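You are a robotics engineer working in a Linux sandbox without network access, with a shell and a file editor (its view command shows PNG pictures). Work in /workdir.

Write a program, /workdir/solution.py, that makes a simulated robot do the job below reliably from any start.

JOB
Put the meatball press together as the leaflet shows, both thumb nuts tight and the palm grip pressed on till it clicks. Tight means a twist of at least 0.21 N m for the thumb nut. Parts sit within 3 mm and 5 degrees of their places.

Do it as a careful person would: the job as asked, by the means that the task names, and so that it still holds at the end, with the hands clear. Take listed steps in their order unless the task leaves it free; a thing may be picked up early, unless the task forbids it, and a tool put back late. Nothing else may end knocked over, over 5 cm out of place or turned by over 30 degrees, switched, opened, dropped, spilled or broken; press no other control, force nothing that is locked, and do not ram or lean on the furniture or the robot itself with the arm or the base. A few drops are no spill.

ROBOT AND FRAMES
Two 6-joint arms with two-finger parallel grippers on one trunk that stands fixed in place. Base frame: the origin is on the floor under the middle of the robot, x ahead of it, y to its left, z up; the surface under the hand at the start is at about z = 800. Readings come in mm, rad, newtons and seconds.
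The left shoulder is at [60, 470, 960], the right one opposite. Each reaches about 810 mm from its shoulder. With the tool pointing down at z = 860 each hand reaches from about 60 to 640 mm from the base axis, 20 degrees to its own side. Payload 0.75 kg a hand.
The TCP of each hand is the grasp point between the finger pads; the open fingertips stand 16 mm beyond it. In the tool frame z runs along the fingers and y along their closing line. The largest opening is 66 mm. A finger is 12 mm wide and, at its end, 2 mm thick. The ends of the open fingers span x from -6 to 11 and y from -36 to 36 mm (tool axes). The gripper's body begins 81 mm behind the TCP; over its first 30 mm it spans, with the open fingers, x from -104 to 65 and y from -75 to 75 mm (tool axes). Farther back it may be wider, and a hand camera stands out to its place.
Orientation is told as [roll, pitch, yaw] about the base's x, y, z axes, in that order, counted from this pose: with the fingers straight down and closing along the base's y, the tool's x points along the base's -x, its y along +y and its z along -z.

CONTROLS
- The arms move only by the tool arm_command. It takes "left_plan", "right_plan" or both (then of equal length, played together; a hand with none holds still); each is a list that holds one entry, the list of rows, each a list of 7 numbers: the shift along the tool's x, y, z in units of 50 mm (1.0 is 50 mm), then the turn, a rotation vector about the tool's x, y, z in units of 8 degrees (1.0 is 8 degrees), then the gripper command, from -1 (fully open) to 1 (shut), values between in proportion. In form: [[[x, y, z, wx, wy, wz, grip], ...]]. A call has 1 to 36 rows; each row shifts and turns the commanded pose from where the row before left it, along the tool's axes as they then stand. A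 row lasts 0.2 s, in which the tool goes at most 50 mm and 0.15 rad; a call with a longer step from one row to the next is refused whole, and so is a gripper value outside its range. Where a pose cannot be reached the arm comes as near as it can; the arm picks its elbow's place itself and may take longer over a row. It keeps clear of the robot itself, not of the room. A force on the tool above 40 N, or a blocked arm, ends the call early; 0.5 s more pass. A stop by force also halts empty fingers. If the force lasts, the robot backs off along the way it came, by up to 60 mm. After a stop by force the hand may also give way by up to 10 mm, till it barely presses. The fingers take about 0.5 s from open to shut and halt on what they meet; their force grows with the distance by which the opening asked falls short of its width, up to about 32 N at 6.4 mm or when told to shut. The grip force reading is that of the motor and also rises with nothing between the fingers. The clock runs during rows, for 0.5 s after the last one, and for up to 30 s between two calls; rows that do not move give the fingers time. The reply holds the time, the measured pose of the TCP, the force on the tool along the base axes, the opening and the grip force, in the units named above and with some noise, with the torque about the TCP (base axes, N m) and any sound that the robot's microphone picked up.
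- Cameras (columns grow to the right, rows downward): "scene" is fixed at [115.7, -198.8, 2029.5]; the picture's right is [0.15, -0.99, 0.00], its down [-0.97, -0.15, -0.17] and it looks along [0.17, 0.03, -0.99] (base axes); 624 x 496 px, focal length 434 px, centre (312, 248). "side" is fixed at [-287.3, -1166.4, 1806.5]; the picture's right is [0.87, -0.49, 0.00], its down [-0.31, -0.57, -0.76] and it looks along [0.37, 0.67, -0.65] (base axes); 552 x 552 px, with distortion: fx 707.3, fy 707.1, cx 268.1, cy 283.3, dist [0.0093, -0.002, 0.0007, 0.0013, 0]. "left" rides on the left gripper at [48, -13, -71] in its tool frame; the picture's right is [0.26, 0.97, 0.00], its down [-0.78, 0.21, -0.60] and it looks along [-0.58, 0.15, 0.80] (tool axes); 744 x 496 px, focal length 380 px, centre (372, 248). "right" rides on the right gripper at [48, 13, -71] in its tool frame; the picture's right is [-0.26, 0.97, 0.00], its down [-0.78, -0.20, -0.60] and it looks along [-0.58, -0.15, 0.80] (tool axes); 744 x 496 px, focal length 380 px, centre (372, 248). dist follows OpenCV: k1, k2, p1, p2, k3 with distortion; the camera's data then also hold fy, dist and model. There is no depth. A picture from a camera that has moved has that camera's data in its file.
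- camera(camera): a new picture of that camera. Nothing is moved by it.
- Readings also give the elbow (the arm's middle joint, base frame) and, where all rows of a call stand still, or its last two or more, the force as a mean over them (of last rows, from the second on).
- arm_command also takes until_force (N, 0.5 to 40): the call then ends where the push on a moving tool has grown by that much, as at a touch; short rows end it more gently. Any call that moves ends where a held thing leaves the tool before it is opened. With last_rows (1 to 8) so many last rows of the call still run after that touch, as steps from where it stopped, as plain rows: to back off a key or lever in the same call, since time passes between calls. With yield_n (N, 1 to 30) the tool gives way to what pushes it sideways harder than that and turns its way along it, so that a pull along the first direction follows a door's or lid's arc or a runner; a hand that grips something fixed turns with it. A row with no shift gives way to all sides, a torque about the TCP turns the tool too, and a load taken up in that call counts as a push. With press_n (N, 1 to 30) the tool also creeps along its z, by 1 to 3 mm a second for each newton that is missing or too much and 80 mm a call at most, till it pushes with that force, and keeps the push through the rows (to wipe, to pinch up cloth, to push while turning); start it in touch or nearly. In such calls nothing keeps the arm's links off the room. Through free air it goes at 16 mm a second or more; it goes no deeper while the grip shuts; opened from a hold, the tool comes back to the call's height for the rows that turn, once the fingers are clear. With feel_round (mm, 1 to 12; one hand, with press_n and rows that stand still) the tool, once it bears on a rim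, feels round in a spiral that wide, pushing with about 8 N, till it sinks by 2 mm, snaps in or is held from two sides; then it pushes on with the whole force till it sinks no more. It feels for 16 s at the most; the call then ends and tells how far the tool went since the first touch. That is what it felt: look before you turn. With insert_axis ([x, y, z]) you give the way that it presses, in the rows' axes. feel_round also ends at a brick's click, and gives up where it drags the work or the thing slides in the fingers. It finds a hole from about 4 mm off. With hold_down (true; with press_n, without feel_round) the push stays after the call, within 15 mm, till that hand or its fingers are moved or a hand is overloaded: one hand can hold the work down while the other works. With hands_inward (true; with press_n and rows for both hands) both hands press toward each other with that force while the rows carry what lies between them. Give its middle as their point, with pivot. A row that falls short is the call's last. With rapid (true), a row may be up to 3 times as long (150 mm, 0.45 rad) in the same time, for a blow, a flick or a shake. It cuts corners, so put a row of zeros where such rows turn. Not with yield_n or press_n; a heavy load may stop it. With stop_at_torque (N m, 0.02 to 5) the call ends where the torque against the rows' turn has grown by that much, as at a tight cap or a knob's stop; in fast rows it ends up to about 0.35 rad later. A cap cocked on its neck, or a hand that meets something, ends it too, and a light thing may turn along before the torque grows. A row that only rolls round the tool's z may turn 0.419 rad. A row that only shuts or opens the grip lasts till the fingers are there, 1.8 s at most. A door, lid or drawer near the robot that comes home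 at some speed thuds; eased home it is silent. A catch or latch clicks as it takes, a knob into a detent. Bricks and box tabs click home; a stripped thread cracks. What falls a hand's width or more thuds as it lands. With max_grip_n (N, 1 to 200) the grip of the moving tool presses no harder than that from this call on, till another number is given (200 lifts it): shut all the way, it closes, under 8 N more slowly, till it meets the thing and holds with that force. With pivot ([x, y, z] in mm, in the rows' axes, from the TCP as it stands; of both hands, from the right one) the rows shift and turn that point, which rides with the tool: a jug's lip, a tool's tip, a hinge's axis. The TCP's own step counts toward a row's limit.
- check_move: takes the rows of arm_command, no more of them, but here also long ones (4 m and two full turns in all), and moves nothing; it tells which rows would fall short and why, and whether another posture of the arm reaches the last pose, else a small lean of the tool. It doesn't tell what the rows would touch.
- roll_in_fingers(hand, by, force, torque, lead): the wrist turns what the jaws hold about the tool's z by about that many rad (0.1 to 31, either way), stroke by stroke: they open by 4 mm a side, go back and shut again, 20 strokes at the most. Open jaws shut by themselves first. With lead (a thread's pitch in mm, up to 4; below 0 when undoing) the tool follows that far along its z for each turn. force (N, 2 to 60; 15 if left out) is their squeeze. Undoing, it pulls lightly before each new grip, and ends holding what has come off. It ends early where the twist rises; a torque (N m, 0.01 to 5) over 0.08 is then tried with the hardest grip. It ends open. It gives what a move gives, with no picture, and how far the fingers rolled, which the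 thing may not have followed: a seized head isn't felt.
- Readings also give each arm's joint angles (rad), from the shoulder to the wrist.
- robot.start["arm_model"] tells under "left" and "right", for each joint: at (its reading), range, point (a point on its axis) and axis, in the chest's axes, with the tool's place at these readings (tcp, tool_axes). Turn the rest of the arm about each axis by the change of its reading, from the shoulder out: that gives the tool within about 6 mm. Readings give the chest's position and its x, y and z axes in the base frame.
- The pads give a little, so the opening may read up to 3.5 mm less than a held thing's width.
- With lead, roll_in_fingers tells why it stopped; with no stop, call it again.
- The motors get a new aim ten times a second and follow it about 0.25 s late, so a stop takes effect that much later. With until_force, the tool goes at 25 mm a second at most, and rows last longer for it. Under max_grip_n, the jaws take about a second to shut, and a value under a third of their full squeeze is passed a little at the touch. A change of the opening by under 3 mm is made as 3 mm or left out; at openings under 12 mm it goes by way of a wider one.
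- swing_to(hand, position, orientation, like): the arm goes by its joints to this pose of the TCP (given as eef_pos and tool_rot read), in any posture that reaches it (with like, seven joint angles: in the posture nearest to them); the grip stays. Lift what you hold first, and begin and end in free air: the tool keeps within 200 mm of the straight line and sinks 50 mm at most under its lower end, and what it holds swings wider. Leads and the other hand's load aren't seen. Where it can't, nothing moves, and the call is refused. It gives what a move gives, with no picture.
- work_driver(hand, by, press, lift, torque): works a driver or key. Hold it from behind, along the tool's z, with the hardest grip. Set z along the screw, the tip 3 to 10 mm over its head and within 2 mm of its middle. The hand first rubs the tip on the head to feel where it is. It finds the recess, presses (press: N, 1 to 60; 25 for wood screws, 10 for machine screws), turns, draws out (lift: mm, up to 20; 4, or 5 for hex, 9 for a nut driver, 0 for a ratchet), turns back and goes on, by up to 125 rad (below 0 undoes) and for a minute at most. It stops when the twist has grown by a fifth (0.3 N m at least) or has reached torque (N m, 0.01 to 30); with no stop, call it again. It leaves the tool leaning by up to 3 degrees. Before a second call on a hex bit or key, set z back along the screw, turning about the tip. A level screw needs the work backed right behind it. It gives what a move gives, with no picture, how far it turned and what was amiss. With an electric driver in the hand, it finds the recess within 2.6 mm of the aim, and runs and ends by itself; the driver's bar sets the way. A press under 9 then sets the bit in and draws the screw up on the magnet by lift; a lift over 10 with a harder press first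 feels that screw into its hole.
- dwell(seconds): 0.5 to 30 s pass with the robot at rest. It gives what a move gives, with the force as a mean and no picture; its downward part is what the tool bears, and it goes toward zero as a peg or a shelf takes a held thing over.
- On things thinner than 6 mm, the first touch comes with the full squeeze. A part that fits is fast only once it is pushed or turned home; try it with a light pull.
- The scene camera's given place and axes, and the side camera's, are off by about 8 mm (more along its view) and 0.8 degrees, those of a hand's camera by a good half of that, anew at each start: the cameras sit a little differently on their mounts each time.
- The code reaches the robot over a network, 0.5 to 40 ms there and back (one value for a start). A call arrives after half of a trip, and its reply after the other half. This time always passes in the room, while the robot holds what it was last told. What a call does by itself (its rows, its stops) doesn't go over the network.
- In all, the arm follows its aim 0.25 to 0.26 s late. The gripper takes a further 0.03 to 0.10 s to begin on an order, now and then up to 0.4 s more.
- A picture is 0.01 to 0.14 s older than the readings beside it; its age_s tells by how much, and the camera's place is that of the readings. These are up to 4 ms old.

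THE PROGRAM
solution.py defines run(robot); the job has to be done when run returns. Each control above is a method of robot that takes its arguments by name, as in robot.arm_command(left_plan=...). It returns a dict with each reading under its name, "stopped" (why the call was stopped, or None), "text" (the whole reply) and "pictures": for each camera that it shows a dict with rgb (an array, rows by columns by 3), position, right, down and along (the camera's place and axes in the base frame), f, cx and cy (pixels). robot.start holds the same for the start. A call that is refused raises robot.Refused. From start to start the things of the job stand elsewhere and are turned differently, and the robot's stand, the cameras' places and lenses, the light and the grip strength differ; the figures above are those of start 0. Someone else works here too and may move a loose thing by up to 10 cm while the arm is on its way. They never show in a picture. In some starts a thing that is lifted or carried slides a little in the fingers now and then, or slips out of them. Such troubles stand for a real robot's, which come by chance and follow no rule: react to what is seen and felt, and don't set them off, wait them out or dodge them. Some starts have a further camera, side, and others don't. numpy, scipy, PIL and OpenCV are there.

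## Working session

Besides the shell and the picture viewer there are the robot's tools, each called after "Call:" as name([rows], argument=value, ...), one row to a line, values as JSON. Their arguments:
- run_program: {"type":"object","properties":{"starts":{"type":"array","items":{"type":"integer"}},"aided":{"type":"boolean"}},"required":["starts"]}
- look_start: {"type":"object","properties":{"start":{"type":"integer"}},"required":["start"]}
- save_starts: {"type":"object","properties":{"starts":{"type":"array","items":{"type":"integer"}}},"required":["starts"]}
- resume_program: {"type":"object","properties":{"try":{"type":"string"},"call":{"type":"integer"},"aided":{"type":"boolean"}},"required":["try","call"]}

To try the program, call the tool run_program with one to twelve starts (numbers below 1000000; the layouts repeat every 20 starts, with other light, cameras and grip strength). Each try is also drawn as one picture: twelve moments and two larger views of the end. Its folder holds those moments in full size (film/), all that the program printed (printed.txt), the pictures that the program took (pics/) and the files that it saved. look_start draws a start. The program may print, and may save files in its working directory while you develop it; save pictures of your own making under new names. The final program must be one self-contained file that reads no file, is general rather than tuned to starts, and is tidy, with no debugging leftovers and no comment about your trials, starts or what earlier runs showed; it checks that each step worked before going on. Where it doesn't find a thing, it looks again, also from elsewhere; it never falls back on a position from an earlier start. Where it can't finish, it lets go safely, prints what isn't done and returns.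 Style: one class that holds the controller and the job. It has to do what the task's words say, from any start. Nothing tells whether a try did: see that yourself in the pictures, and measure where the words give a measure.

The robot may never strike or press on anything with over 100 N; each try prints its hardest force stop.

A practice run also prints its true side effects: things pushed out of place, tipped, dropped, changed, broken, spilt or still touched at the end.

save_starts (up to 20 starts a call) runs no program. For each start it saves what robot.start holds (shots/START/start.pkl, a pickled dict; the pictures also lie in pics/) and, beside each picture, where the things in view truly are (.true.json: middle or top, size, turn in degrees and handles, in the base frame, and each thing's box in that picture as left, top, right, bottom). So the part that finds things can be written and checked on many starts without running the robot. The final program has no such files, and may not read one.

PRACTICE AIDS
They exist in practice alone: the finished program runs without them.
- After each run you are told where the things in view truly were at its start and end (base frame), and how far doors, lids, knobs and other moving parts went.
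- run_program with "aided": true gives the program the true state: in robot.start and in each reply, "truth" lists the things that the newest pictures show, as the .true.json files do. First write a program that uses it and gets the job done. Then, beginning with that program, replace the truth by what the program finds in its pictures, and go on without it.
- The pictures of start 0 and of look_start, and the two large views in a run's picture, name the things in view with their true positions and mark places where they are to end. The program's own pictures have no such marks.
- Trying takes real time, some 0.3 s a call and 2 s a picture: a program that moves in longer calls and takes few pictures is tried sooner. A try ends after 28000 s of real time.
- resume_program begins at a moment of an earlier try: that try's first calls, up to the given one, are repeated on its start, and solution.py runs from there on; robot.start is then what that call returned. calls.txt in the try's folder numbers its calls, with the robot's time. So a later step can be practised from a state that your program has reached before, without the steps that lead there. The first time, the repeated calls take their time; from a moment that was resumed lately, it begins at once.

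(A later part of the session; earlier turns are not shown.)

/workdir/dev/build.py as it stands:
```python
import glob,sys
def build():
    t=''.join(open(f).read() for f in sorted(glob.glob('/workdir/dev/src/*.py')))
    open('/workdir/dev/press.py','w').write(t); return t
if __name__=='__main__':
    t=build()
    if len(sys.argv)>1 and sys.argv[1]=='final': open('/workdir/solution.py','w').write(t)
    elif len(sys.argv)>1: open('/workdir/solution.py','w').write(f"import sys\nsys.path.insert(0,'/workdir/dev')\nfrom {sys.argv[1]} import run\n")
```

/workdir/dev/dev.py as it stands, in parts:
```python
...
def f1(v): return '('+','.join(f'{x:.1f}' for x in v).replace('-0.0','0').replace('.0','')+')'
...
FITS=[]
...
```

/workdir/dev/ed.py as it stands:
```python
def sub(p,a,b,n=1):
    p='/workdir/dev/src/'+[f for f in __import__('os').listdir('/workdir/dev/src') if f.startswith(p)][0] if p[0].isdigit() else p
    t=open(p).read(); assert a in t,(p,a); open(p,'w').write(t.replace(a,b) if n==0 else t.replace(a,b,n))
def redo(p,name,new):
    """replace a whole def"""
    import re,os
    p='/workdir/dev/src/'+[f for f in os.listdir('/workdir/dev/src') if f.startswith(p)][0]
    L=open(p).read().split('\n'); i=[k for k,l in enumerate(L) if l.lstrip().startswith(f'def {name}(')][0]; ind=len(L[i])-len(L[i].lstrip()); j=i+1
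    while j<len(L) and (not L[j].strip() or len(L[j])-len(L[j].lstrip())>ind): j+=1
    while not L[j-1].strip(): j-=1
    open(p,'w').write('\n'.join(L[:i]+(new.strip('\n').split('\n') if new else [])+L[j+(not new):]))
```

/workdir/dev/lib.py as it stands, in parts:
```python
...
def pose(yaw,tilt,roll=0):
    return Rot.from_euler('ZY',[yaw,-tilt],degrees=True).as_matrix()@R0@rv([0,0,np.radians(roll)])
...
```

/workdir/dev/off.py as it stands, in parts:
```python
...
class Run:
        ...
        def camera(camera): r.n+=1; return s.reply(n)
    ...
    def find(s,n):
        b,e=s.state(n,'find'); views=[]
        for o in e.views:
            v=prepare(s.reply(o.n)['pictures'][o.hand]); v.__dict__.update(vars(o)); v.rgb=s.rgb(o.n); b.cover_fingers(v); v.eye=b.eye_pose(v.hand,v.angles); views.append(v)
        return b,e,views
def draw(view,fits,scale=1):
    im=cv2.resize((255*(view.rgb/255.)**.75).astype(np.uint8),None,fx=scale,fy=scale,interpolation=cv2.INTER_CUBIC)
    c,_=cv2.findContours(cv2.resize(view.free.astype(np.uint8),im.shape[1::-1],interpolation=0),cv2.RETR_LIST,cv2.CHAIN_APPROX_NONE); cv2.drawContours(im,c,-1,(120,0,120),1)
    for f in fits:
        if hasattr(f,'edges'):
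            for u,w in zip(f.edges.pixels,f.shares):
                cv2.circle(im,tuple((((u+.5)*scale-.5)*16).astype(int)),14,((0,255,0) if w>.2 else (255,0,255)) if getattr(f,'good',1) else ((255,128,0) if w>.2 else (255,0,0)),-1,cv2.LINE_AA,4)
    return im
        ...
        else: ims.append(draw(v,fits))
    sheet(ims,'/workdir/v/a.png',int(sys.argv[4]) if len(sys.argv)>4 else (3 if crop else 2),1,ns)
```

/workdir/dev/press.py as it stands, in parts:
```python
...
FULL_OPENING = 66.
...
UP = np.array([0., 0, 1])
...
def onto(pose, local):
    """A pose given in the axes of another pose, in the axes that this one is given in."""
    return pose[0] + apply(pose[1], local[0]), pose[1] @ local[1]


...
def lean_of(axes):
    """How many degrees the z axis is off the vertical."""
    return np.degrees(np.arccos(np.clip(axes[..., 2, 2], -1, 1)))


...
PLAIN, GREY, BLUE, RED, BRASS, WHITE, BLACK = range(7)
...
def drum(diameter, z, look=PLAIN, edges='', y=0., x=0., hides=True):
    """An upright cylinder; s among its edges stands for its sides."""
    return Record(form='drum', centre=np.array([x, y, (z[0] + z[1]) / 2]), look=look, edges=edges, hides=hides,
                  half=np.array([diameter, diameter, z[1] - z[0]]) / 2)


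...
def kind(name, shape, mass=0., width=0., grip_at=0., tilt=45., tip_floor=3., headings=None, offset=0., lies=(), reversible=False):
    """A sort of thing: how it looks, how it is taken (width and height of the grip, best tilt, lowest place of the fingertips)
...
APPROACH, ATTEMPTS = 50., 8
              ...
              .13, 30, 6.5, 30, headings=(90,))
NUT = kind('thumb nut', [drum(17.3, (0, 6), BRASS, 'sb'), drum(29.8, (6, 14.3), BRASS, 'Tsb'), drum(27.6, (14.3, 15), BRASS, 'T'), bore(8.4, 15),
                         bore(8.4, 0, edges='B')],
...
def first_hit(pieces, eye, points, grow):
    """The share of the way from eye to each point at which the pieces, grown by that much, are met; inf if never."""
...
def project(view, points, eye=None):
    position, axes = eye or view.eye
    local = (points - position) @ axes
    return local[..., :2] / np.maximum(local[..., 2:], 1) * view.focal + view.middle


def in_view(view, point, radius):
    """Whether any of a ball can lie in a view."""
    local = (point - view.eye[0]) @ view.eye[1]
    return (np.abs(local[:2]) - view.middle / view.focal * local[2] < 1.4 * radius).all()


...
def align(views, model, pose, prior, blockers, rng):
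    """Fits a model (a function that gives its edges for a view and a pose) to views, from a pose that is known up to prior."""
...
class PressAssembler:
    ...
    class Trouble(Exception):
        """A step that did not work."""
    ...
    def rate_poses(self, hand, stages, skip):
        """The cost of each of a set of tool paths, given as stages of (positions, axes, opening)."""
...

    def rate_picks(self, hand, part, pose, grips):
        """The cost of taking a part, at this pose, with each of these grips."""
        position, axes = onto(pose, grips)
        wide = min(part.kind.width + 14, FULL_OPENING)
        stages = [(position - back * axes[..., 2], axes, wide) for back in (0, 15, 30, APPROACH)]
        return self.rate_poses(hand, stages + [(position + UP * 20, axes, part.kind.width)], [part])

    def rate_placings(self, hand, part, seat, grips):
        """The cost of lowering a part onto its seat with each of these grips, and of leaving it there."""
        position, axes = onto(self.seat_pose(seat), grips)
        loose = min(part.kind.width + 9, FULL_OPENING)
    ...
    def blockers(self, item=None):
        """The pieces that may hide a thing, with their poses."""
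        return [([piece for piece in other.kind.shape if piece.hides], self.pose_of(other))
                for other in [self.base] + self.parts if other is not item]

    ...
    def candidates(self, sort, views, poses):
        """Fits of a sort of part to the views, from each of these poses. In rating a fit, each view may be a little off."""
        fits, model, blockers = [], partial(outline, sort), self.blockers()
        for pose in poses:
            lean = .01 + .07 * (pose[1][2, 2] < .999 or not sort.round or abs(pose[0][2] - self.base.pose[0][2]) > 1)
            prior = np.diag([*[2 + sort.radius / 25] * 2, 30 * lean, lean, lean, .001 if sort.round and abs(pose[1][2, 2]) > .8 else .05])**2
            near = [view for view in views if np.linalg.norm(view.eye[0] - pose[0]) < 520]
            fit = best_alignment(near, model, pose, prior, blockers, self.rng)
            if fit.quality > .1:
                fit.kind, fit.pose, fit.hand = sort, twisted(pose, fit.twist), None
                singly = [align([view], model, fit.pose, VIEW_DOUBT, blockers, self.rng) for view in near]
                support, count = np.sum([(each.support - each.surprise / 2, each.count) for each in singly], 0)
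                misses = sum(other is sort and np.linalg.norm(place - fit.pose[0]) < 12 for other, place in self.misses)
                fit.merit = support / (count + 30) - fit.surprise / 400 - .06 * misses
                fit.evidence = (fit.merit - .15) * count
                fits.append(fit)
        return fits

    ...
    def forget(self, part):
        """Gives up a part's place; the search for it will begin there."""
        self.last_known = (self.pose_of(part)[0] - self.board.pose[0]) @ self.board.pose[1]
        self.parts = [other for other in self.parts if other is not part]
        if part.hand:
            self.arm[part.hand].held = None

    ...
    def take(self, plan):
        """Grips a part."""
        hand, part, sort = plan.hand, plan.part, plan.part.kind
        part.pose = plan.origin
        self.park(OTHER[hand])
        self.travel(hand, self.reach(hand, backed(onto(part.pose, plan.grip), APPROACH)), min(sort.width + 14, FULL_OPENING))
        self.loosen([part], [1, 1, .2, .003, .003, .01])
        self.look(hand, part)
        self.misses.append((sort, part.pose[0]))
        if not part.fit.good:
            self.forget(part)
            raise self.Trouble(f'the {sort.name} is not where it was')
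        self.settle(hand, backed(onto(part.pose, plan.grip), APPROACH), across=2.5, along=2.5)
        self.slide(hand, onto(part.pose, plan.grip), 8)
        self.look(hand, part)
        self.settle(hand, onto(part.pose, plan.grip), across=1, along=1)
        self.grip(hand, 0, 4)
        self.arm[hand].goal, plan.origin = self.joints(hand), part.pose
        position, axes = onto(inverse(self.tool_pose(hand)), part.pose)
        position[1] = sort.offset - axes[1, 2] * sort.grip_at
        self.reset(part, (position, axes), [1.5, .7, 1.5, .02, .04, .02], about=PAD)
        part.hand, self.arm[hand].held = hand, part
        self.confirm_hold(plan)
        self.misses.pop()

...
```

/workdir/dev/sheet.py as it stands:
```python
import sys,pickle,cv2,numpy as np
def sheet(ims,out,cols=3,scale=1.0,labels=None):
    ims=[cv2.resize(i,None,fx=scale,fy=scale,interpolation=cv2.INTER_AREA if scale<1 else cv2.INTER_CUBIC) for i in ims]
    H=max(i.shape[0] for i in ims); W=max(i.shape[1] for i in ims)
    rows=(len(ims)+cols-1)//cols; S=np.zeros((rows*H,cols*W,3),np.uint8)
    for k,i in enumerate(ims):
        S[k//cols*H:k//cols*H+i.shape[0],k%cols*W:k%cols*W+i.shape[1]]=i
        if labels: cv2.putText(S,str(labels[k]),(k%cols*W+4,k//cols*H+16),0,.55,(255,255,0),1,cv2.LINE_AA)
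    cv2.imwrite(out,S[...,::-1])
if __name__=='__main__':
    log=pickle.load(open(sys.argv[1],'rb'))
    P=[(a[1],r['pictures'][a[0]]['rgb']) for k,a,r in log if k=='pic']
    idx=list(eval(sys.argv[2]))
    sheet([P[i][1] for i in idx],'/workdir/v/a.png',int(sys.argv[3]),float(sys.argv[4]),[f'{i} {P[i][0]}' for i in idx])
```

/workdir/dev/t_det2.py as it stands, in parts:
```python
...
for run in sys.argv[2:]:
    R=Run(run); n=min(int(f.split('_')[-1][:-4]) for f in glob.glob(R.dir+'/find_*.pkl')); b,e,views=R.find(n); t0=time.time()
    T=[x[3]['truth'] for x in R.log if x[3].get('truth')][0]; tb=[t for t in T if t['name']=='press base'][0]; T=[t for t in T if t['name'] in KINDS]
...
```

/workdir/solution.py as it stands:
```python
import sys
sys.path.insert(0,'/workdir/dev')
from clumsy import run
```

Call:
run_program(starts=[20,21,24,26,29,33], aided=true)

```text
start 20: the program ran to its end; ended at 1431 s after 822 calls; force stops 0; side effects: none; picture: runs/033_start20/film.png
truly, at the start (base frame, mm): catch cup middle [357.0, 371.0, 827.0], turned 151.0 degrees; cradle plate middle [463.0, 184.0, 821.0], turned 174.0 degrees; brass die middle [424.0, -114.0, 822.0], turned -161.0 degrees; seal ring middle [398.0, -223.0, 819.0], turned -90.0 degrees; press barrel middle [407.0, -288.0, 838.0], turned -177.0 degrees; press plunger middle [278.0, -150.0, 863.0], turned 158.0 degrees; bridge bar middle [334.0, 217.0, 822.0], turned -90.0 degrees; short spacer middle [283.0, 370.0, 835.0], turned 48.0 degrees; long spacer middle [233.0, 393.0, 839.0], turned 21.0 degrees; short spacer middle [257.0, 262.0, 835.0], turned 59.0 degrees; long spacer middle [264.0, 218.0, 848.0], turned -136.0 degrees; thumb nut middle [317.0, -242.0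, 816.0], turned -47.0 degrees; thumb nut middle [258.0, -75.0, 816.0], turned -69.0 degrees; palm grip middle [338.0, -354.0, 825.0], turned -45.0 degrees; press base middle [348.0, 12.0, 902.0], turned -90.0 degrees; draining board middle [348.0, 12.0, 812.0], turned -90.0 degrees
truly, at the end (base frame, mm): catch cup middle [349.0, 10.0, 847.0], turned 61.0 degrees; cradle plate middle [347.0, 13.0, 888.0], turned 90.0 degrees; brass die middle [347.0, 12.0, 902.0], turned 95.0 degrees; seal ring middle [347.0, 12.0, 906.0], turned -115.0 degrees; press barrel middle [347.0, 12.0, 938.0], turned -92.0 degrees; press plunger middle [347.0, 12.0, 970.0], turned 167.0 degrees; bridge bar middle [303.0, 208.0, 818.0], turned -91.0 degrees; short spacer middle [348.0, 73.0, 855.0], turned 38.0 degrees; long spacer middle [348.0, 73.0, 928.0], turned 91.0 degrees; short spacer middle [348.0, -51.0, 855.0], turned -170.0 degrees; long spacer middle [347.0, -49.0, 928.0], turned 163.0 degrees; thumb nut middle [317.0, -242.0, 816.0], turned -47.0 degrees; thumb nut middle [258.0, -75.0, 816.0], turned -69.0 degrees; palm grip middle [338.0, -354.0, 825.0], turned -45.0 degrees; meatball press leaflet middle [353.0, -618.0, 933.0], turned -90.0 degrees; black meatball middle [537.0, 399.0, 815.0], turned -148.0 degrees
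truly, parts that move: power key slides from 0 (shut) to 1 (open) mm: -0 at the start, -0 to -0 on the way, -0 at the end; tare key slides from 0 (shut) to 1 (open) mm: -0 at the start, -0 to -0 on the way, -0 at the end
DROP #166 short spacer row 6/21 from 81 w0.0
Trouble: injected
ARRIVED #168 (-16,312,20) true
FOUND short spacer 0.65 at(-17.3,324.4,9) e(-0.3,0.4,0) t91/90
DROP #318 brass die row 6/37 from 150 w0.0
Trouble: injected
ARRIVED #320 (152,176,20) (88,-80,20) true
FOUND brass die 0.44 at(78.3,-81.5,14.1) e(0.3,-0.5,1.1) t0/0
DROP #681 bridge bar row 3/18 from 115 w0.0
Trouble: injected
ARRIVED #683 (152,176,20) (-44,172,20) true
FOUND bridge bar 0.74 at(-45.2,196.1,9.7) e(-0.2,0.1,0.7) t16/17
Trouble: there is no way to grip the bridge bar
ARRIVED #703 (152,176,20) (-44,176,20) true
FOUND bridge bar 0.70 at(-45.3,196.1,9.4) e(-0.3,0.1,0.4) t16/17
Trouble: there is no way to grip the bridge bar
ARRIVED #723 (152,176,20) (-44,172,20) true
FOUND bridge bar 0.61 at(-45.1,195.8,9.2) e(-0.1,-0.2,0.2) t16/17
Trouble: there is no way to grip the bridge bar
ARRIVED #743 (152,176,20) (-44,176,20) true
FOUND bridge bar 0.57 at(-45.3,196,9.4) e(-0.3,0,0.4) t16/17
Trouble: there is no way to grip the bridge bar
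ARRIVED #763 (152,176,20) (-44,172,20) true
FOUND bridge bar 0.48 at(-45.3,196.1,9.1) e(-0.3,0.1,0.1) t16/17
Trouble: there is no way to grip the bridge bar
ARRIVED #783 (152,176,20) (-44,176,20) true
FOUND bridge bar 0.44 at(-45.4,196,9.1) e(-0.4,0,0.1) t16/17
Trouble: there is no way to grip the bridge bar
ARRIVED #803 (152,176,20) (-44,176,20) true
FOUND bridge bar 0.38 at(-45.4,196.1,9.1) e(-0.4,0.1,0.1) t16/17
Trouble: there is no way to grip the bridge bar
Giving up: a step went wrong 8 times
Not done: fitting the bridge bar, fitting the thumb nut, fitting the thumb nut, fitting the palm grip, tightening the th
end #822 real 2367

start 21: the program ran to its end; ended at 1624 s after 961 calls; force stops 0; side effects: none; picture: runs/033_start21/film.png
truly, at the start (base frame, mm): catch cup middle [448.0, 408.0, 827.0], turned -90.0 degrees; cradle plate middle [460.0, 267.0, 824.0], turned -90.0 degrees; brass die middle [448.0, -88.0, 822.0], turned -90.0 degrees; seal ring middle [448.0, -173.0, 819.0], turned -90.0 degrees; press barrel middle [448.0, -263.0, 838.0], turned -90.0 degrees; press plunger middle [320.0, -126.0, 863.0], turned -19.0 degrees; bridge bar middle [384.0, 267.0, 822.0], turned -90.0 degrees; short spacer middle [281.0, 366.0, 826.0], turned 76.0 degrees; long spacer middle [387.0, 426.0, 848.0], turned -138.0 degrees; short spacer middle [384.0, 383.0, 835.0], turned -95.0 degrees; long spacer middle [331.0, 177.0, 848.0], turned -110.0 degrees; thumb nut middle [282.0, -190.0, 810.0], turned 32.0 degrees; thumb nut middle [348.0, -221.0, 816.0], turned -90.0 degrees; palm grip middle [388.0, -299.0, 825.0], turned -7.0 degrees; press base middle [398.0, 62.0, 902.0], turned -90.0 degrees; draining board middle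 [398.0, 62.0, 812.0], turned -90.0 degrees
truly, at the end (base frame, mm): catch cup middle [398.0, 62.0, 847.0], turned 141.0 degrees; cradle plate middle [398.0, 61.0, 888.0], turned -90.0 degrees; brass die middle [398.0, 61.0, 902.0], turned -174.0 degrees; seal ring middle [398.0, 61.0, 906.0], turned -81.0 degrees; press barrel middle [397.0, 61.0, 938.0], turned -70.0 degrees; press plunger middle [398.0, 62.0, 970.0], turned -13.0 degrees; bridge bar middle [397.0, 61.0, 973.0], turned -90.0 degrees; short spacer middle [398.0, 124.0, 855.0], turned -132.0 degrees; long spacer middle [399.0, 124.0, 928.0], turned 7.0 degrees; short spacer middle [398.0, -1.0, 855.0], turned -163.0 degrees; long spacer middle [399.0, -1.0, 928.0], turned -158.0 degrees; thumb nut middle [398.0, 0.0, 993.0], turned -91.0 degrees; thumb nut middle [398.0, 124.0, 993.0], turned -121.0 degrees; palm grip middle [398.0, 62.0, 1026.0], turned 122.0 degrees; meatball press leaflet middle [408.0, -566.0, 933.0], turned -88.0 degrees
DROP #65 catch cup row 3/43 from 57 w0.0
Trouble: injected
ARRIVED #67 (52,328,20) true
FOUND catch cup 0.48 at(52.8,333.3,17.8) e(-0.2,1.3,-0.2) t0/0
DROP #307 brass die row 11/35 from 84 w0.0
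Trouble: injected
ARRIVED #309 (60,-180,20) (-12,-108,20) true
FOUND brass die 0.48 at(55.4,-171.6,13.4) e(0.4,0.4,0.4) t0/0
Trouble: the barrel is not where it was
ARRIVED #443 (-8,-292,20) (-12,-104,20) true
FOUND barrel 0.47 at(-3.9,-299.5,28.5) e(0.1,-0.5,-0.5) t0/0
DROP #661 bridge bar row 1/18 from 76 w0.0
Trouble: injected
ARRIVED #663 (-32,208,20) (0,-104,20) true
FOUND bridge bar 0.77 at(-21.9,202.9,12.7) e(0.1,-0.1,-0.3) t0/0
Trouble: the left arm was stopped: stopped in row 7 (left hand): the held thing left the tool; the commanded pose is now
ARRIVED #686 (0,-104,20) (-32,272,20) true
FOUND bridge bar 0.52 at(-18,218.2,12.2) e(1,13.2,-0.8) t1/0
DROP #845 thumb nut row 17/44 from 86 w0.0
Trouble: injected
ARRIVED #847 (-84,-152,20) (-8,-104,20) true
FOUND thumb nut 0.44 at(-85.4,-155.9,7.4) e(0.6,0.1,0.4) t0/0
The press is put together.
end #961 real 2741

start 24: the program ran to its end; ended at 1119 s after 435 calls; force stops 0; side effects: none; picture: runs/033_start24/film.png
truly, at the start (base frame, mm): catch cup middle [422.0, 406.0, 827.0], turned 36.0 degrees; cradle plate middle [410.0, 267.0, 824.0], turned -90.0 degrees; brass die middle [398.0, -88.0, 822.0], turned -90.0 degrees; seal ring middle [398.0, -173.0, 819.0], turned -90.0 degrees; press barrel middle [335.0, -270.0, 838.0], turned -30.0 degrees; press plunger middle [301.0, -60.0, 863.0], turned 75.0 degrees; bridge bar middle [334.0, 267.0, 822.0], turned -90.0 degrees; short spacer middle [467.0, 103.0, 826.0], turned 156.0 degrees; long spacer middle [289.0, 326.0, 848.0], turned -77.0 degrees; short spacer middle [337.0, 410.0, 835.0], turned 124.0 degrees; long spacer middle [281.0, 405.0, 848.0], turned -115.0 degrees; thumb nut middle [298.0, -158.0, 816.0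], turned -90.0 degrees; thumb nut middle [266.0, -203.0, 816.0], turned -173.0 degrees; palm grip middle [259.0, -272.0, 825.0], turned 20.0 degrees; press base middle [348.0, 62.0, 902.0], turned -90.0 degrees; draining board middle [348.0, 62.0, 812.0], turned -90.0 degrees
truly, at the end (base frame, mm): catch cup middle [348.0, 61.0, 847.0], turned 126.0 degrees; cradle plate middle [410.0, 267.0, 824.0], turned -90.0 degrees; brass die middle [398.0, -88.0, 822.0], turned -90.0 degrees; seal ring middle [398.0, -173.0, 819.0], turned -90.0 degrees; press barrel middle [335.0, -270.0, 838.0], turned -30.0 degrees; press plunger middle [301.0, -60.0, 863.0], turned 75.0 degrees; bridge bar middle [334.0, 267.0, 822.0], turned -90.0 degrees; short spacer middle [348.0, -1.0, 855.0], turned -119.0 degrees; long spacer middle [289.0, 326.0, 848.0], turned -77.0 degrees; short spacer middle [475.0, 228.0, 816.0], turned -74.0 degrees; long spacer middle [281.0, 405.0, 848.0], turned -115.0 degrees; thumb nut middle [298.0, -158.0, 816.0], turned -90.0 degrees; thumb nut middle [266.0, -203.0, 816.0], turned -173.0 degrees; palm grip middle [259.0, -272.0, 825.0], turned 20.0 degrees; meatball press leaflet middle [353.0, -568.0, 933.0], turned -90.0 degrees; black meatball middle [535.0, 393.0, 814.0], turned 53.0 degrees
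truly, parts that move: power key slides from 0 (shut) to 1 (open) mm: -0 at the start, -0 to -0 on the way, -0 at the end; tare key slides from 0 (shut) to 1 (open) mm: -0 at the start, -0 to -0 on the way, -0 at the end; light key slides from 0 (shut) to 1 (open) mm: -0 at the start, -0 to -0 on the way, -0 at the end
DROP #115 short spacer row 13/21 from 193 w0.0
Trouble: injected
ARRIVED #117 (120,164,20) true
FOUND short spacer 0.27 at(137.7,204.9,-3.5) e(10.7,38.9,-10.5) t92/105
Trouble: there is no way to grip the short spacer
ARRIVED #185 (120,164,20) true
FOUND short spacer 0.40 at(253.9,57.3,10.3) e(126.9,-108.7,3.3) t85/105
Trouble: there is no way to grip the short spacer
ARRIVED #205 (120,164,20) true
FOUND short spacer 0.34 at(252.2,18.6,11.6) e(125.2,-147.4,4.6) t89/105
Trouble: there is no way to grip the short spacer
ARRIVED #225 (120,164,20) true
FOUND short spacer 0.35 at(220.7,90.8,-0.8) e(93.7,-75.2,-7.8) t90/105
Trouble: there is no way to grip the short spacer
ARRIVED #246 (120,164,20) true
FOUND short spacer 0.36 at(252.7,42.2,11) e(125.7,-123.8,4) t90/105
Trouble: there is no way to grip the short spacer
ARRIVED #266 (120,164,20) true
Trouble: not found: short spacer
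ARRIVED #329 (120,164,20) true
FOUND short spacer 0.24 at(156.8,338.4,-0.9) e(29.8,172.4,-7.9) t89/105
Trouble: there is no way to grip the short spacer
ARRIVED #392 (120,164,20) true
FOUND short spacer 0.33 at(139.7,88.9,-1.5) e(12.7,-77.1,-8.5) t90/105
Trouble: the short spacer is not where it was
Giving up: a step went wrong 8 times
Not done: fitting the short spacer, fitting the cradle plate, fitting the brass die, fitting the seal ring, fitting the 
end #435 real 1985

start 26: the program ran to its end; ended at 1700 s after 974 calls; force stops 0; side effects: none; picture: runs/033_start26/film.png
truly, at the start (base frame, mm): catch cup middle [463.0, 319.0, 827.0], turned -122.0 degrees; cradle plate middle [460.0, 167.0, 824.0], turned -90.0 degrees; brass die middle [416.0, -182.0, 822.0], turned -159.0 degrees; seal ring middle [448.0, -273.0, 819.0], turned -90.0 degrees; press barrel middle [431.0, -369.0, 838.0], turned -78.0 degrees; press plunger middle [348.0, -188.0, 863.0], turned -90.0 degrees; bridge bar middle [384.0, 167.0, 822.0], turned -90.0 degrees; short spacer middle [313.0, -58.0, 835.0], turned -98.0 degrees; long spacer middle [318.0, 170.0, 848.0], turned 25.0 degrees; short spacer middle [328.0, 240.0, 835.0], turned -111.0 degrees; long spacer middle [356.0, 301.0, 848.0], turned 130.0 degrees; thumb nut middle [339.0, -284.0, 816.0], turned -117.0 degrees; thumb nut middle [394.0, -256.0, 816.0], turned -173.0 degrees; palm grip middle [328.0, -407.0, 825.0], turned 9.0 degrees; press base middle [398.0, -38.0, 902.0], turned -90.0 degrees; draining board middle [398.0, -38.0, 812.0], turned -90.0 degrees
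truly, at the end (base frame, mm): catch cup middle [397.0, -38.0, 847.0], turned -42.0 degrees; cradle plate middle [398.0, -37.0, 888.0], turned 90.0 degrees; brass die middle [397.0, -36.0, 902.0], turned 142.0 degrees; seal ring middle [398.0, -36.0, 906.0], turned -36.0 degrees; press barrel middle [397.0, -37.0, 938.0], turned 8.0 degrees; press plunger middle [397.0, -38.0, 970.0], turned 175.0 degrees; bridge bar middle [397.0, -39.0, 973.0], turned -90.0 degrees; short spacer middle [399.0, 23.0, 855.0], turned 160.0 degrees; long spacer middle [398.0, -100.0, 928.0], turned 93.0 degrees; short spacer middle [398.0, -101.0, 855.0], turned -147.0 degrees; long spacer middle [398.0, 24.0, 928.0], turned 175.0 degrees; thumb nut middle [398.0, 23.0, 985.0], turned -79.0 degrees; thumb nut middle [398.0, -100.0, 993.0], turned 90.0 degrees; palm grip middle [397.0, -38.0, 1026.0], turned 139.0 degrees; meatball press leaflet middle [411.0, -659.0, 933.0], turned -89.0 degrees
truly, parts that move: tare key slides from 0 (shut) to 1 (open) mm: -0 at the start, -0 to -0 on the way, -0 at the end; light key slides from 0 (shut) to 1 (open) mm: -0 at the start, -0 to -0 on the way, -0 at the end; power key slides from 0 (shut) to 1 (open) mm: -0 at the start, -0 to -0 on the way, -0 at the end
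DROP #64 catch cup row 1/44 from 60 w0.0
Trouble: injected
ARRIVED #66 true
FOUND catch cup 0.45 at(64.7,357.9,18) e(-0.3,1.9,0) t0/0
DROP #140 short spacer row 6/56 from 56 w0.0
Trouble: injected
ARRIVED #142 (-80,-52,20) true
FOUND short spacer 0.63 at(-80.5,-47.9,26.3) e(0.5,0.1,0.3) t0/0
Trouble: a place is out of the left arm's reach
Trouble: the brass die is not where it was
ARRIVED #386 (60,-168,20) (-24,-112,20) true
FOUND brass die 0.49 at(63.6,-163.7,13.6) e(0.6,-0.7,0.6) t0/0
DROP #457 seal ring row 1/32 from 55 w0.0
Trouble: injected
ARRIVED #459 (48,-252,20) (-24,-112,20) true
FOUND seal ring 0.70 at(50.8,-231.2,10.5) e(0.8,-1.2,0.5) t0/0
DROP #855 thumb nut row 6/48 from 118 w0.0
Trouble: injected
ARRIVED #857 (-72,-112,20) true
FOUND thumb nut 0.39 at(-74.1,-112.6,7.4) e(-1.1,-1.6,0.4) t0/180
The press is put together.
end #974 real 2998

start 29: the program ran to its end; ended at 1616 s after 982 calls; force stops 0; side effects: none; picture: runs/033_start29/film.png
truly, at the start (base frame, mm): catch cup middle [465.0, 411.0, 827.0], turned 117.0 degrees; cradle plate middle [510.0, 267.0, 824.0], turned -90.0 degrees; brass die middle [468.0, -87.0, 822.0], turned -5.0 degrees; seal ring middle [498.0, -173.0, 819.0], turned -90.0 degrees; press barrel middle [513.0, -273.0, 838.0], turned 35.0 degrees; press plunger middle [398.0, -88.0, 863.0], turned -90.0 degrees; bridge bar middle [434.0, 267.0, 822.0], turned -90.0 degrees; short spacer middle [329.0, 59.0, 826.0], turned 67.0 degrees; long spacer middle [394.0, 406.0, 848.0], turned -90.0 degrees; short spacer middle [372.0, 325.0, 835.0], turned 11.0 degrees; long spacer middle [365.0, 280.0, 848.0], turned -16.0 degrees; thumb nut middle [439.0, -200.0, 816.0], turned 126.0 degrees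; thumb nut middle [332.0, -95.0, 810.0], turned 153.0 degrees; palm grip middle [426.0, -259.0, 825.0], turned 167.0 degrees; press base middle [448.0, 62.0, 902.0], turned -90.0 degrees; draining board middle [448.0, 62.0, 812.0], turned -90.0 degrees
truly, at the end (base frame, mm): catch cup middle [447.0, 60.0, 847.0], turned -132.0 degrees; cradle plate middle [449.0, 63.0, 888.0], turned -90.0 degrees; brass die middle [449.0, 63.0, 902.0], turned -98.0 degrees; seal ring middle [450.0, 64.0, 906.0], turned 38.0 degrees; press barrel middle [449.0, 65.0, 938.0], turned 84.0 degrees; press plunger middle [448.0, 62.0, 971.0], turned -76.0 degrees; bridge bar middle [447.0, 61.0, 973.0], turned -90.0 degrees; short spacer middle [448.0, -1.0, 855.0], turned 35.0 degrees; long spacer middle [448.0, 123.0, 928.0], turned 16.0 degrees; short spacer middle [448.0, 124.0, 855.0], turned 172.0 degrees; long spacer middle [448.0, -1.0, 928.0], turned -90.0 degrees; thumb nut middle [448.0, 124.0, 993.0], turned -96.0 degrees; thumb nut middle [448.0, 0.0, 993.0], turned 25.0 degrees; palm grip middle [448.0, 60.0, 1027.0], turned -71.0 degrees; meatball press leaflet middle [449.0, -570.0, 933.0], turned -87.0 degrees
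truly, parts that move: power key slides from 0 (shut) to 1 (open) mm: -0 at the start, -0 to -0 on the way, -0 at the end; tare key slides from 0 (shut) to 1 (open) mm: -0 at the start, -0 to -0 on the way, -0 at the end
DROP #171 short spacer row 6/46 from 107 w0.0
Trouble: injected
ARRIVED #173 (-56,252,20) true
FOUND short spacer 0.50 at(-56.3,251.1,10.2) e(-0.3,1.1,1.2) t90/90
DROP #360 seal ring row 14/22 from 216 w0.0
Trouble: injected
ARRIVED #362 (152,12,20) (12,-104,20) true
FOUND seal ring 0.62 at(131.1,27.2,-6.7) e(0.1,0.2,0.3) t1/0
Trouble: the seal ring is not down on its seat
Trouble: there is no way to grip the seal ring
ARRIVED #437 (16,-104,20) true
FOUND seal ring 0.49 at(1.2,1,97.4) e(0.2,0,0.4) t1/0
Trouble: the barrel is not where it was
ARRIVED #451 (36,-288,20) (12,-104,20) true
FOUND barrel 0.44 at(43.3,-287,29.5) e(0.3,0,0.5) t1/0
DROP #728 bridge bar row 4/19 from 150 w0.0
Trouble: injected
ARRIVED #730 (16,256,20) (20,152,20) true
FOUND bridge bar 0.64 at(14.7,198.1,9.5) e(0.7,0.1,-0.5) t20/19
DROP #914 palm grip row 13/38 from 78 w0.0
Trouble: injected
ARRIVED #916 (-8,-236,20) (8,-104,20) true
FOUND palm grip 0.69 at(-4.3,-231.8,16.6) e(-1.3,-0.8,0.6) t0/0
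The press is put together.
end #982 real 2672

start 33: the program ran to its end; ended at 2033 s after 873 calls; force stops 0; side effects: press die on the floor; picture: runs/033_start33/film.png
truly, at the start (base frame, mm): catch cup middle [498.0, 308.0, 827.0], turned -90.0 degrees; cradle plate middle [510.0, 167.0, 824.0], turned -90.0 degrees; brass die middle [474.0, -206.0, 822.0], turned 90.0 degrees; seal ring middle [498.0, -273.0, 819.0], turned -90.0 degrees; press barrel middle [485.0, -382.0, 838.0], turned 92.0 degrees; press plunger middle [398.0, -188.0, 863.0], turned -90.0 degrees; bridge bar middle [434.0, 167.0, 822.0], turned -90.0 degrees; short spacer middle [532.0, -30.0, 835.0], turned -137.0 degrees; long spacer middle [539.0, -81.0, 848.0], turned -73.0 degrees; short spacer middle [375.0, 152.0, 835.0], turned -126.0 degrees; long spacer middle [427.0, 294.0, 848.0], turned -67.0 degrees; thumb nut middle [398.0, -258.0, 816.0], turned -90.0 degrees; thumb nut middle [420.0, -354.0, 816.0], turned -6.0 degrees; palm grip middle [364.0, -411.0, 825.0], turned -110.0 degrees; press base middle [448.0, -38.0, 902.0], turned -90.0 degrees; draining board middle [448.0, -38.0, 812.0], turned -90.0 degrees
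truly, at the end (base frame, mm): catch cup middle [449.0, -40.0, 847.0], turned 16.0 degrees; cradle plate middle [449.0, -39.0, 888.0], turned -90.0 degrees; brass die middle [-673.0, -719.0, 13.0], turned 99.0 degrees; seal ring middle [498.0, -273.0, 819.0], turned -90.0 degrees; press barrel middle [485.0, -382.0, 838.0], turned 92.0 degrees; press plunger middle [383.0, -238.0, 863.0], turned -73.0 degrees; bridge bar middle [434.0, 167.0, 822.0], turned -90.0 degrees; short spacer middle [448.0, -100.0, 855.0], turned -73.0 degrees; long spacer middle [539.0, -81.0, 848.0], turned -73.0 degrees; short spacer middle [448.0, 24.0, 855.0], turned 2.0 degrees; long spacer middle [427.0, 294.0, 848.0], turned -67.0 degrees; thumb nut middle [401.0, -267.0, 816.0], turned -75.0 degrees; thumb nut middle [420.0, -354.0, 816.0], turned -6.0 degrees; palm grip middle [364.0, -411.0, 825.0], turned -110.0 degrees; meatball press leaflet middle [490.0, -665.0, 933.0], turned -91.0 degrees
DROP #125 short spacer row 3/14 from 106 w0.0
Trouble: injected
ARRIVED #127 (-52,160,20) true
FOUND short spacer 0.55 at(-52.1,162.5,25.6) e(-0.1,0.5,-0.4) t0/0
Trouble: the short spacer is not where it was
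ARRIVED #206 true
FOUND short spacer 0.46 at(84.2,8.5,26.1) e(0.2,0.5,0.1) t0/0
Trouble: the short spacer is not where it was
ARRIVED #222 true
FOUND short spacer 0.39 at(84.1,8.3,26.1) e(0.1,0.3,0.1) t0/0
DROP #364 brass die row 15/26 from 145 w0.0
Trouble: injected
ARRIVED #366 (-68,-192,20) (8,-104,20) true
FOUND brass die 0.18 at(127.1,-218.6,6.1) e(1248.1,462.4,802.1) t153/0
Trouble: the brass die is not where it was
ARRIVED #442 (-68,-192,20) (8,-104,20) true
Trouble: not found: brass die
ARRIVED #514 (-68,-192,20) (8,-104,20) true
Trouble: not found: brass die
ARRIVED #586 (-68,-192,20) (12,-104,20) true
Trouble: not found: brass die
ARRIVED #658 (-68,-192,20) (8,-104,20) true
Trouble: not found: brass die
ARRIVED #730 (-68,-192,20) (12,-104,20) true
Trouble: not found: brass die
ARRIVED #802 (-68,-192,20) (8,-104,20) true
Trouble: not found: brass die
Giving up: a step went wrong 8 times
Not done: fitting the brass die, fitting the seal ring, fitting the barrel, fitting the plunger, fitting the long spacer
end #873 real 3371
```

```bash
cd /workdir/dev; export OPENBLAS_NUM_THREADS=1; grep -B14 -A8 "out of the left" ../runs/033_start26/trace.txt | cut -c1-130; echo; grep -B3 -A1 "short spacer is not where" ../runs/033_start33/trace.txt | cut -c1-130; grep -A6 "FOUND short spacer 0.39" ../runs/033_start33/trace.txt | cut -c1-130; echo;  grep -A32 "FOUND thumb nut" ../runs/033_start26/trace.txt | cut -c1-130
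```

```text
      held 82/36/s0 at(0.3,-61.2,187.1) e(0.3,0.8,1.1) t1/1
  #271 wiggle 1.2 to 15: 21.3 F(0,0.1,-0.2) w17.5
  #271 release at 21.3 F(0,0.1,-0.2) w17.5
  #276 r B39/80/s3 75/44/s0 at(0.4,-62,46.2) e(0.4,0,0.2) t0/0
  #278 l B43/40/s2 69/35/s1 at(0,-62.6,46.3) e(0,-0.6,0.3) t0/0
== cradle plate left (5,55,0) y0 cost 9.9 #278 t503 real 898
  #283 l B- 72/141/s2 at(61.9,206.1,15.6) e(-0.1,1.1,0.6) t0/0
  #287 l B- 72/125/s6 at(62,205.6,15.7) e(0,0.6,0.7) t0/0
  #293 l B-
      held 64/106/s0 at(59.9,207.6,54.7) e(-1.1,0.6,-0.3) t1/1
  #297 r B50/104/s3
  #299 l B42/10/s1
  SLID #299 cradle plate by 2 turn 8
      held 58/95/s4 at(7.4,2.3,227.8) e(-0.6,-0.7,0.8) t1/1
Trouble: a place is out of the left arm's reach
  #303 l B-
  SLID #303 cradle plate by 3 turn 2
      held 55/95/s0 at(45.1,333.7,34.3) e(0.1,0.7,1.3) t2/2
== cradle plate left (175,45,0) y0 cost 5.5 #313 t598 real 1053
  #317 l B43/72/s1 77/163/s17 at(51.1,334.1,10.9) e(0.1,1.1,0.9) t0/0
  #322 l B49/84/s3 69/118/s4 at(50.8,334.1,10.7) e(-0.2,1.1,0.7) t0/0
  #327 l B50/65/s2
      held 64/104/s0 at(47.4,333.6,51.6) e(0.4,1.6,-0.4) t1/1

  #200 l B51/45/s4 52/23/s1 at(0,62.5,45.9) e(0,0.5,-0.1) t0/0
== short spacer right (100,45,0) y-62 cost 11.2 #200 t356 real 733
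  #204 r B51/17/s0 - at(84.3,8.3,26.1) e(0.3,0.3,0.1) t0/0
Trouble: the short spacer is not where it was
  ARRIVED #206 true
--
  missing [] real 774
== short spacer right (100,65,0) y-62 cost 13.5 #215 t387 real 776
  #219 r B30/11/s1 - at(84.1,8.5,26.1) e(0.1,0.5,0.1) t0/0
Trouble: the short spacer is not where it was
  ARRIVED #222 true
  FOUND short spacer 0.39 at(84.1,8.3,26.1) e(0.1,0.3,0.1) t0/0
  missing [] real 843
== short spacer left (-90,60,0) y-62 cost 13.9 #231 t444 real 850
  #234 l B48/15/s0 72/33/s1 at(84.4,7.7,25.9) e(0.4,-0.3,-0.1) t0/0
  #238 l B35/10/s2 82/38/s0 at(84.3,7.5,25.9) e(0.3,-0.5,-0.1) t0/0
  #243 l B58/24/s0
      held 78/24/s1 at(83.5,7.3,62.2) e(0.5,-0.7,0.2) t3/1

  FOUND thumb nut 0.39 at(-74.1,-112.6,7.4) e(-1.1,-1.6,0.4) t0/180
  missing [] real 2704
== thumb nut right (0,30,0) y62 cost 6.0 #866 t1530 real 2706
  #869 r B80/27/s0 29/31/s11 at(-75.6,-110.4,6.3) e(-2.6,0.6,-0.7) t0/180
  #874 r B74/19/s1 13/15/s5! at(-75.6,-110.4,6.4) e(-2.6,0.6,-0.6) t0/180
  #879 r B88/32/s0 catch cup:17/5/s1!
      held 30/23/s3 at(-73.7,-110.7,50.6) e(-2.7,0.3,-2.4) t5/180
  #883 l B40/9/s0 barrel:25/16/s2!
  #885 r B42/10/s1
      held 24/19/s0! at(1.3,62.5,222.3) e(-1.7,-1.5,-1.7) t1/176
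  #888 l B46/5/s1 thumb nut:22/12/s0! thumb nut:24/19/s0!
  #890 r B53/3/s1!
      held 24/18/s0! at(-0.6,62.5,196.7) e(-1.6,-1.5,-1.3) t0/175
  #896 wiggle 0 to 179: 185.4 F(11.1,13.7,6) w27.8
  #897 wiggle 2 to 178: 181.1 F(7.5,8.6,5.8) w27.8
  #899 l B32/2/s0! thumb nut:24/18/s0!
  #901 r B-
  SLID #901 thumb nut by 3 turn 4
      held 22/18/s3! at(0.3,62.5,185.6) e(-0.7,-0.5,-4.4) t5/175
  #902 release at 171.4 F(9.2,13.4,2.4) w27.8
  #907 l B- 44/33/s5 at(0.1,62.3,172.2) e(0.1,0.3,-3.8) t0/180
  #909 r B43/7/s1 42/34/s1 at(0.1,61.6,171.8) e(0.1,-0.4,-4.2) t0/180
== palm grip right (-80,35,0) y0 cost 3.0 #909 t1602 real 2839
  #914 r B- 58/38/s3 at(-67.8,-371.1,16.4) e(2.2,-2.1,0.4) t0/0
  #919 r B- 40/29/s1 at(-67.8,-370.9,16.4) e(2.2,-1.9,0.4) t0/0
  #931 r B-
      held 65/30/s1 at(-68,-368.5,62.2) e(2,0.5,0.2) t1/0
  #935 l B35/6/s1!
  #937 r B42/7/s1
      held 32/15/s6 at(1.8,0,259.7) e(-0.2,-1,0.7) t2/1
  #940 l B38/7/s6
  #942 r B21/3/s0!
      held 48/23/s1 at(-0.6,-2.6,236.1) e(-0.6,-0.6,0.1) t1/1
```

```bash
cd /workdir/dev; export OPENBLAS_NUM_THREADS=1; cat > t_f.py <<'E'
"""replays a find: t_f.py RUN N kindname 'x,y' -> best fits and crops round that place (board axes)"""
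from off import *
import io,contextlib
run,n,sort,xy=sys.argv[1],int(sys.argv[2]),getattr(press,sys.argv[3]),eval(sys.argv[4])
R=Run(run); n=min(k for k in (int(f.split('_')[-1][:-4]) for f in glob.glob(R.dir+'/find_*.pkl')) if k>=n); b,e,views=R.find(n); b.misses=[]
with contextlib.redirect_stdout(io.StringIO()): b.find(views,*e.a)
loc=lambda f:(f.pose[0]+f.pose[1]@sort.middle-b.base.pose[0])@b.base.pose[1]
F=sorted([f for f in FITS if f.kind is sort],key=lambda f:-f.merit); print(n,e.a)
near=[f for f in F if np.linalg.norm(loc(f)[:2]-xy)<15]
for f in F[:4]+near[:5]: print(f1(loc(f)),f'merit {f.merit:.2f} ev {f.evidence:.0f} count {f.count:.0f} q {f.quality:.2f} s {f.surprise:.0f} tilt {lean_of(f.pose[1]):.0f}')
P=onto(b.base.pose,(np.r_[xy,8.],np.eye(3)))[0]; ims=[]; k=float(sys.argv[5]) if len(sys.argv)>5 else 4
two=near[:1]+[f for f in near if abs(lean_of(f.pose[1])-lean_of(near[0].pose[1]))>40][:1]
for f in two or [None]:
  for v in [v for v in views if in_view(v,P,5) and np.linalg.norm(v.eye[0]-P)<520][:4]:
    g=[align([v],partial(outline,sort),f.pose,VIEW_DOUBT,[],b.rng)] if f else []
    ims.append(cv2.getRectSubPix(draw(v,g,k),(330,330),tuple(map(float,project(v,P)*k))))
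sheet(ims,'/workdir/v/a.png',len(ims)//max(len(two),1),1)
E
python3 t_f.py 033_start26 858 NUT '(-73,-111)' 5; cp /workdir/v/a.png /workdir/v/b.png; python3 off.py 033_start33 '[204,219]' >/dev/null; python3 -c "
import cv2,numpy as np
a,b=[cv2.imread(f'/workdir/v/{x}.png') for x in 'ab']; a=cv2.resize(a,None,fx=b.shape[1]/a.shape[1],fy=b.shape[1]/a.shape[1],interpolation=cv2.INTER_AREA); cv2.imwrite('/workdir/v/a.png',np.vstack([b,a]))"
```

```text
866 (0.25, True, (np.float64(-127.0), np.float64(-167.0)), (np.float64(-17.0), np.float64(-57.0)))
(-72.3,-109.9,6.5) merit 0.57 ev 68 count 161 q 0.65 s 1 tilt 179
(-72.3,-110,6.6) merit 0.52 ev 61 count 163 q 0.65 s 19 tilt 178
(-74.1,-112.6,7.4) merit 0.39 ev 70 count 285 q 0.20 s 7 tilt 0
(-73.3,-110,5.1) merit 0.22 ev 19 count 283 q 0.26 s 17 tilt 39
(-72.3,-109.9,6.5) merit 0.57 ev 68 count 161 q 0.65 s 1 tilt 179
(-72.3,-110,6.6) merit 0.52 ev 61 count 163 q 0.65 s 19 tilt 178
(-74.1,-112.6,7.4) merit 0.39 ev 70 count 285 q 0.20 s 7 tilt 0
(-73.3,-110,5.1) merit 0.22 ev 19 count 283 q 0.26 s 17 tilt 39
(-72.7,-111.3,5.4) merit 0.19 ev 11 count 285 q 0.22 s 18 tilt 36
```

View /workdir/v/a.png

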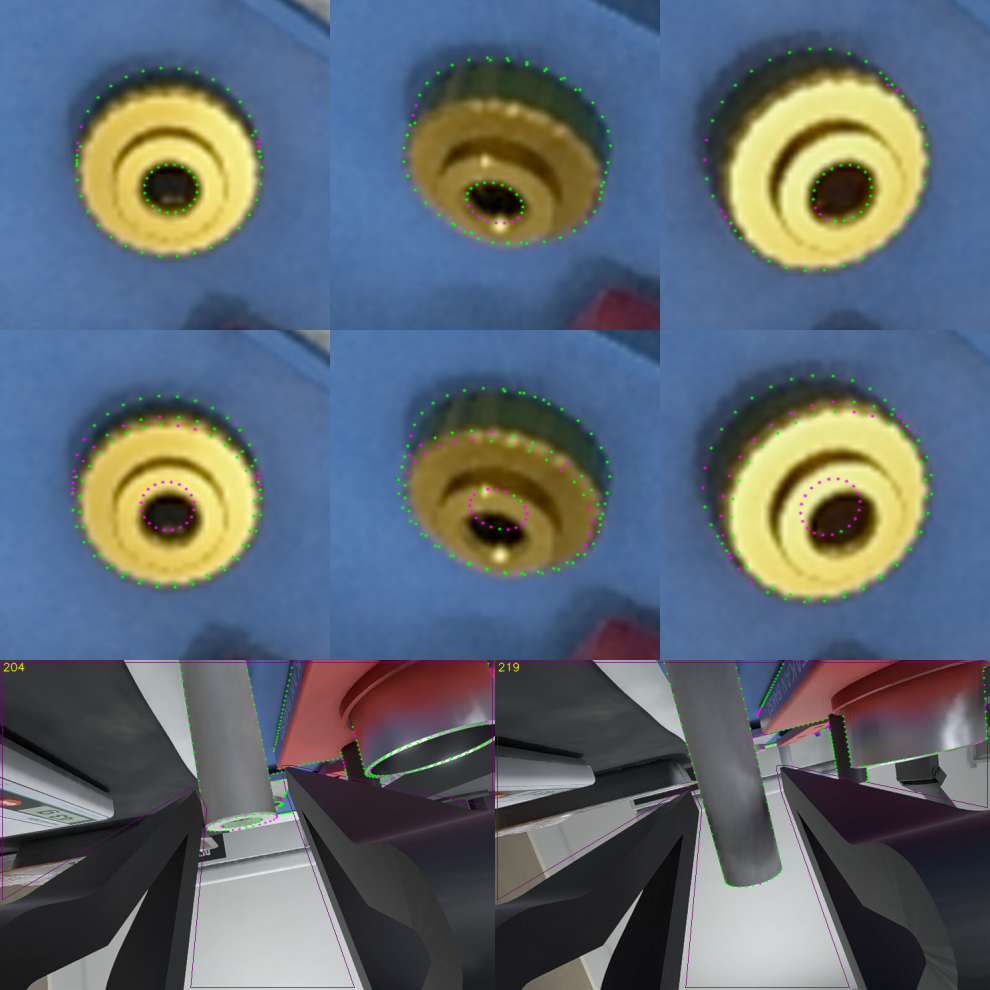

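```bash
cd /workdir/dev; export OPENBLAS_NUM_THREADS=1; python3 - <<'E'
from ed import *
sub('07',"[drum(17.3, (0, 6), BRASS, 'sb'), drum(29.8, (6, 14.3), BRASS, 'Tsb')","[drum(17.3, (0, 6), BRASS, 'sB'), drum(29.8, (6, 14.3), BRASS, 'TsB')")
sub('40','(fit.merit - .15) * count','(fit.merit - .15) * np.sqrt(count)')
redo('30','rate_picks','''
    def rate_picks(self, hand, part, pose, grips):
        """The cost of taking a part, at this pose, with each of these grips; more where it is hidden from the hand's camera."""
        position, axes = onto(pose, grips)
        wide = min(part.kind.width + 14, FULL_OPENING)
        stages = [(position - back * axes[..., 2], axes, wide) for back in (0, 15, 30, APPROACH)]
        middle, eyes = pose[0] + pose[1] @ part.kind.middle, onto(stages[-1][:2], self.arm[hand].eye)[0]
        hidden = sum(first_hit(pieces, (middle - place) @ frame, (eyes - place) @ frame, 0) < 1 for pieces, (place, frame) in self.blockers(part))
        return self.rate_poses(hand, stages + [(position + UP * 20, axes, part.kind.width)], [part]) + 4 * hidden
''')
sub('50','''        if not part.fit.good:
            self.forget(part)
            raise self.Trouble(f'the {sort.name} is not where it was')''','''        if part.fit.count and not part.fit.good:
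            self.forget(part)
            raise self.Trouble(f'the {sort.name} is not where it was')''')
E
python3 build.py; python3 t_f.py 033_start26 858 NUT '(-73,-111)' 5 | head -4; python3 t_f.py 033_start20 684 BRIDGE '(-45,196)' 2 | head -3; cp /workdir/v/a.png /workdir/v/b.png;  python3 t_f.py 033_start24 118 SHORT_SPACER '(127,166)' 3; python3 -c "
import cv2,numpy as np
a,b=[cv2.imread(f'/workdir/v/{x}.png') for x in 'ab']; a=cv2.resize(a,None,fx=b.shape[1]/a.shape[1],fy=b.shape[1]/a.shape[1],interpolation=cv2.INTER_AREA); cv2.imwrite('/workdir/v/a.png',np.vstack([b[:330],a[:330]]))"
```

```text
866 (0.25, True, (np.float64(-127.0), np.float64(-167.0)), (np.float64(-17.0), np.float64(-57.0)))
(-72.1,-109.8,6.3) merit 0.50 ev 6 count 257 q 0.54 s 1 tilt 178
(-74.1,-112.6,7.4) merit 0.39 ev 4 count 285 q 0.20 s 7 tilt 0
(-73.5,-110,5.7) merit 0.22 ev 1 count 283 q 0.26 s 13 tilt 41
692 (0.25, True, (np.float64(97.0), np.float64(121.0)), (np.float64(207.0), np.float64(231.0)))
(121.2,167.6,1.4) merit 0.21 ev 1 count 404 q 0.23 s 0 tilt 22
(120.8,229.5,1.2) merit 0.12 ev -1 count 479 q 0.19 s 9 tilt 10
126 (0.25, True, (np.float64(65.0), np.float64(109.0)), (np.float64(175.0), np.float64(219.0)))
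(137.7,204.9,-3.5) merit 0.27 ev 2 count 173 q 0.32 s 4 tilt 92
(126.3,166.8,8.4) merit 0.23 ev 1 count 173 q 0.31 s 10 tilt 100
(140.5,108.4,-2.7) merit 0.23 ev 1 count 169 q 0.28 s 3 tilt 92
(79.6,153.5,12.1) merit 0.16 ev 0 count 73 q 0.22 s 2 tilt 88
(126.3,166.8,8.4) merit 0.23 ev 1 count 173 q 0.31 s 10 tilt 100
(138.3,165.4,-3.2) merit 0.11 ev -0 count 172 q 0.15 s 5 tilt 92Traceback (most recent call last):
  File "/workdir/dev/t_f.py", line 17, in <module>
    sheet(ims,'/workdir/v/a.png',len(ims)//max(len(two),1),1)
    ~~~~~^^^^^^^^^^^^^^^^^^^^^^^^^^^^^^^^^^^^^^^^^^^^^^^^^^^^
  File "/workdir/dev/sheet.py", line 4, in sheet
    H=max(i.shape[0] for i in ims); W=max(i.shape[1] for i in ims)
ValueError: max() iterable argument is empty
```

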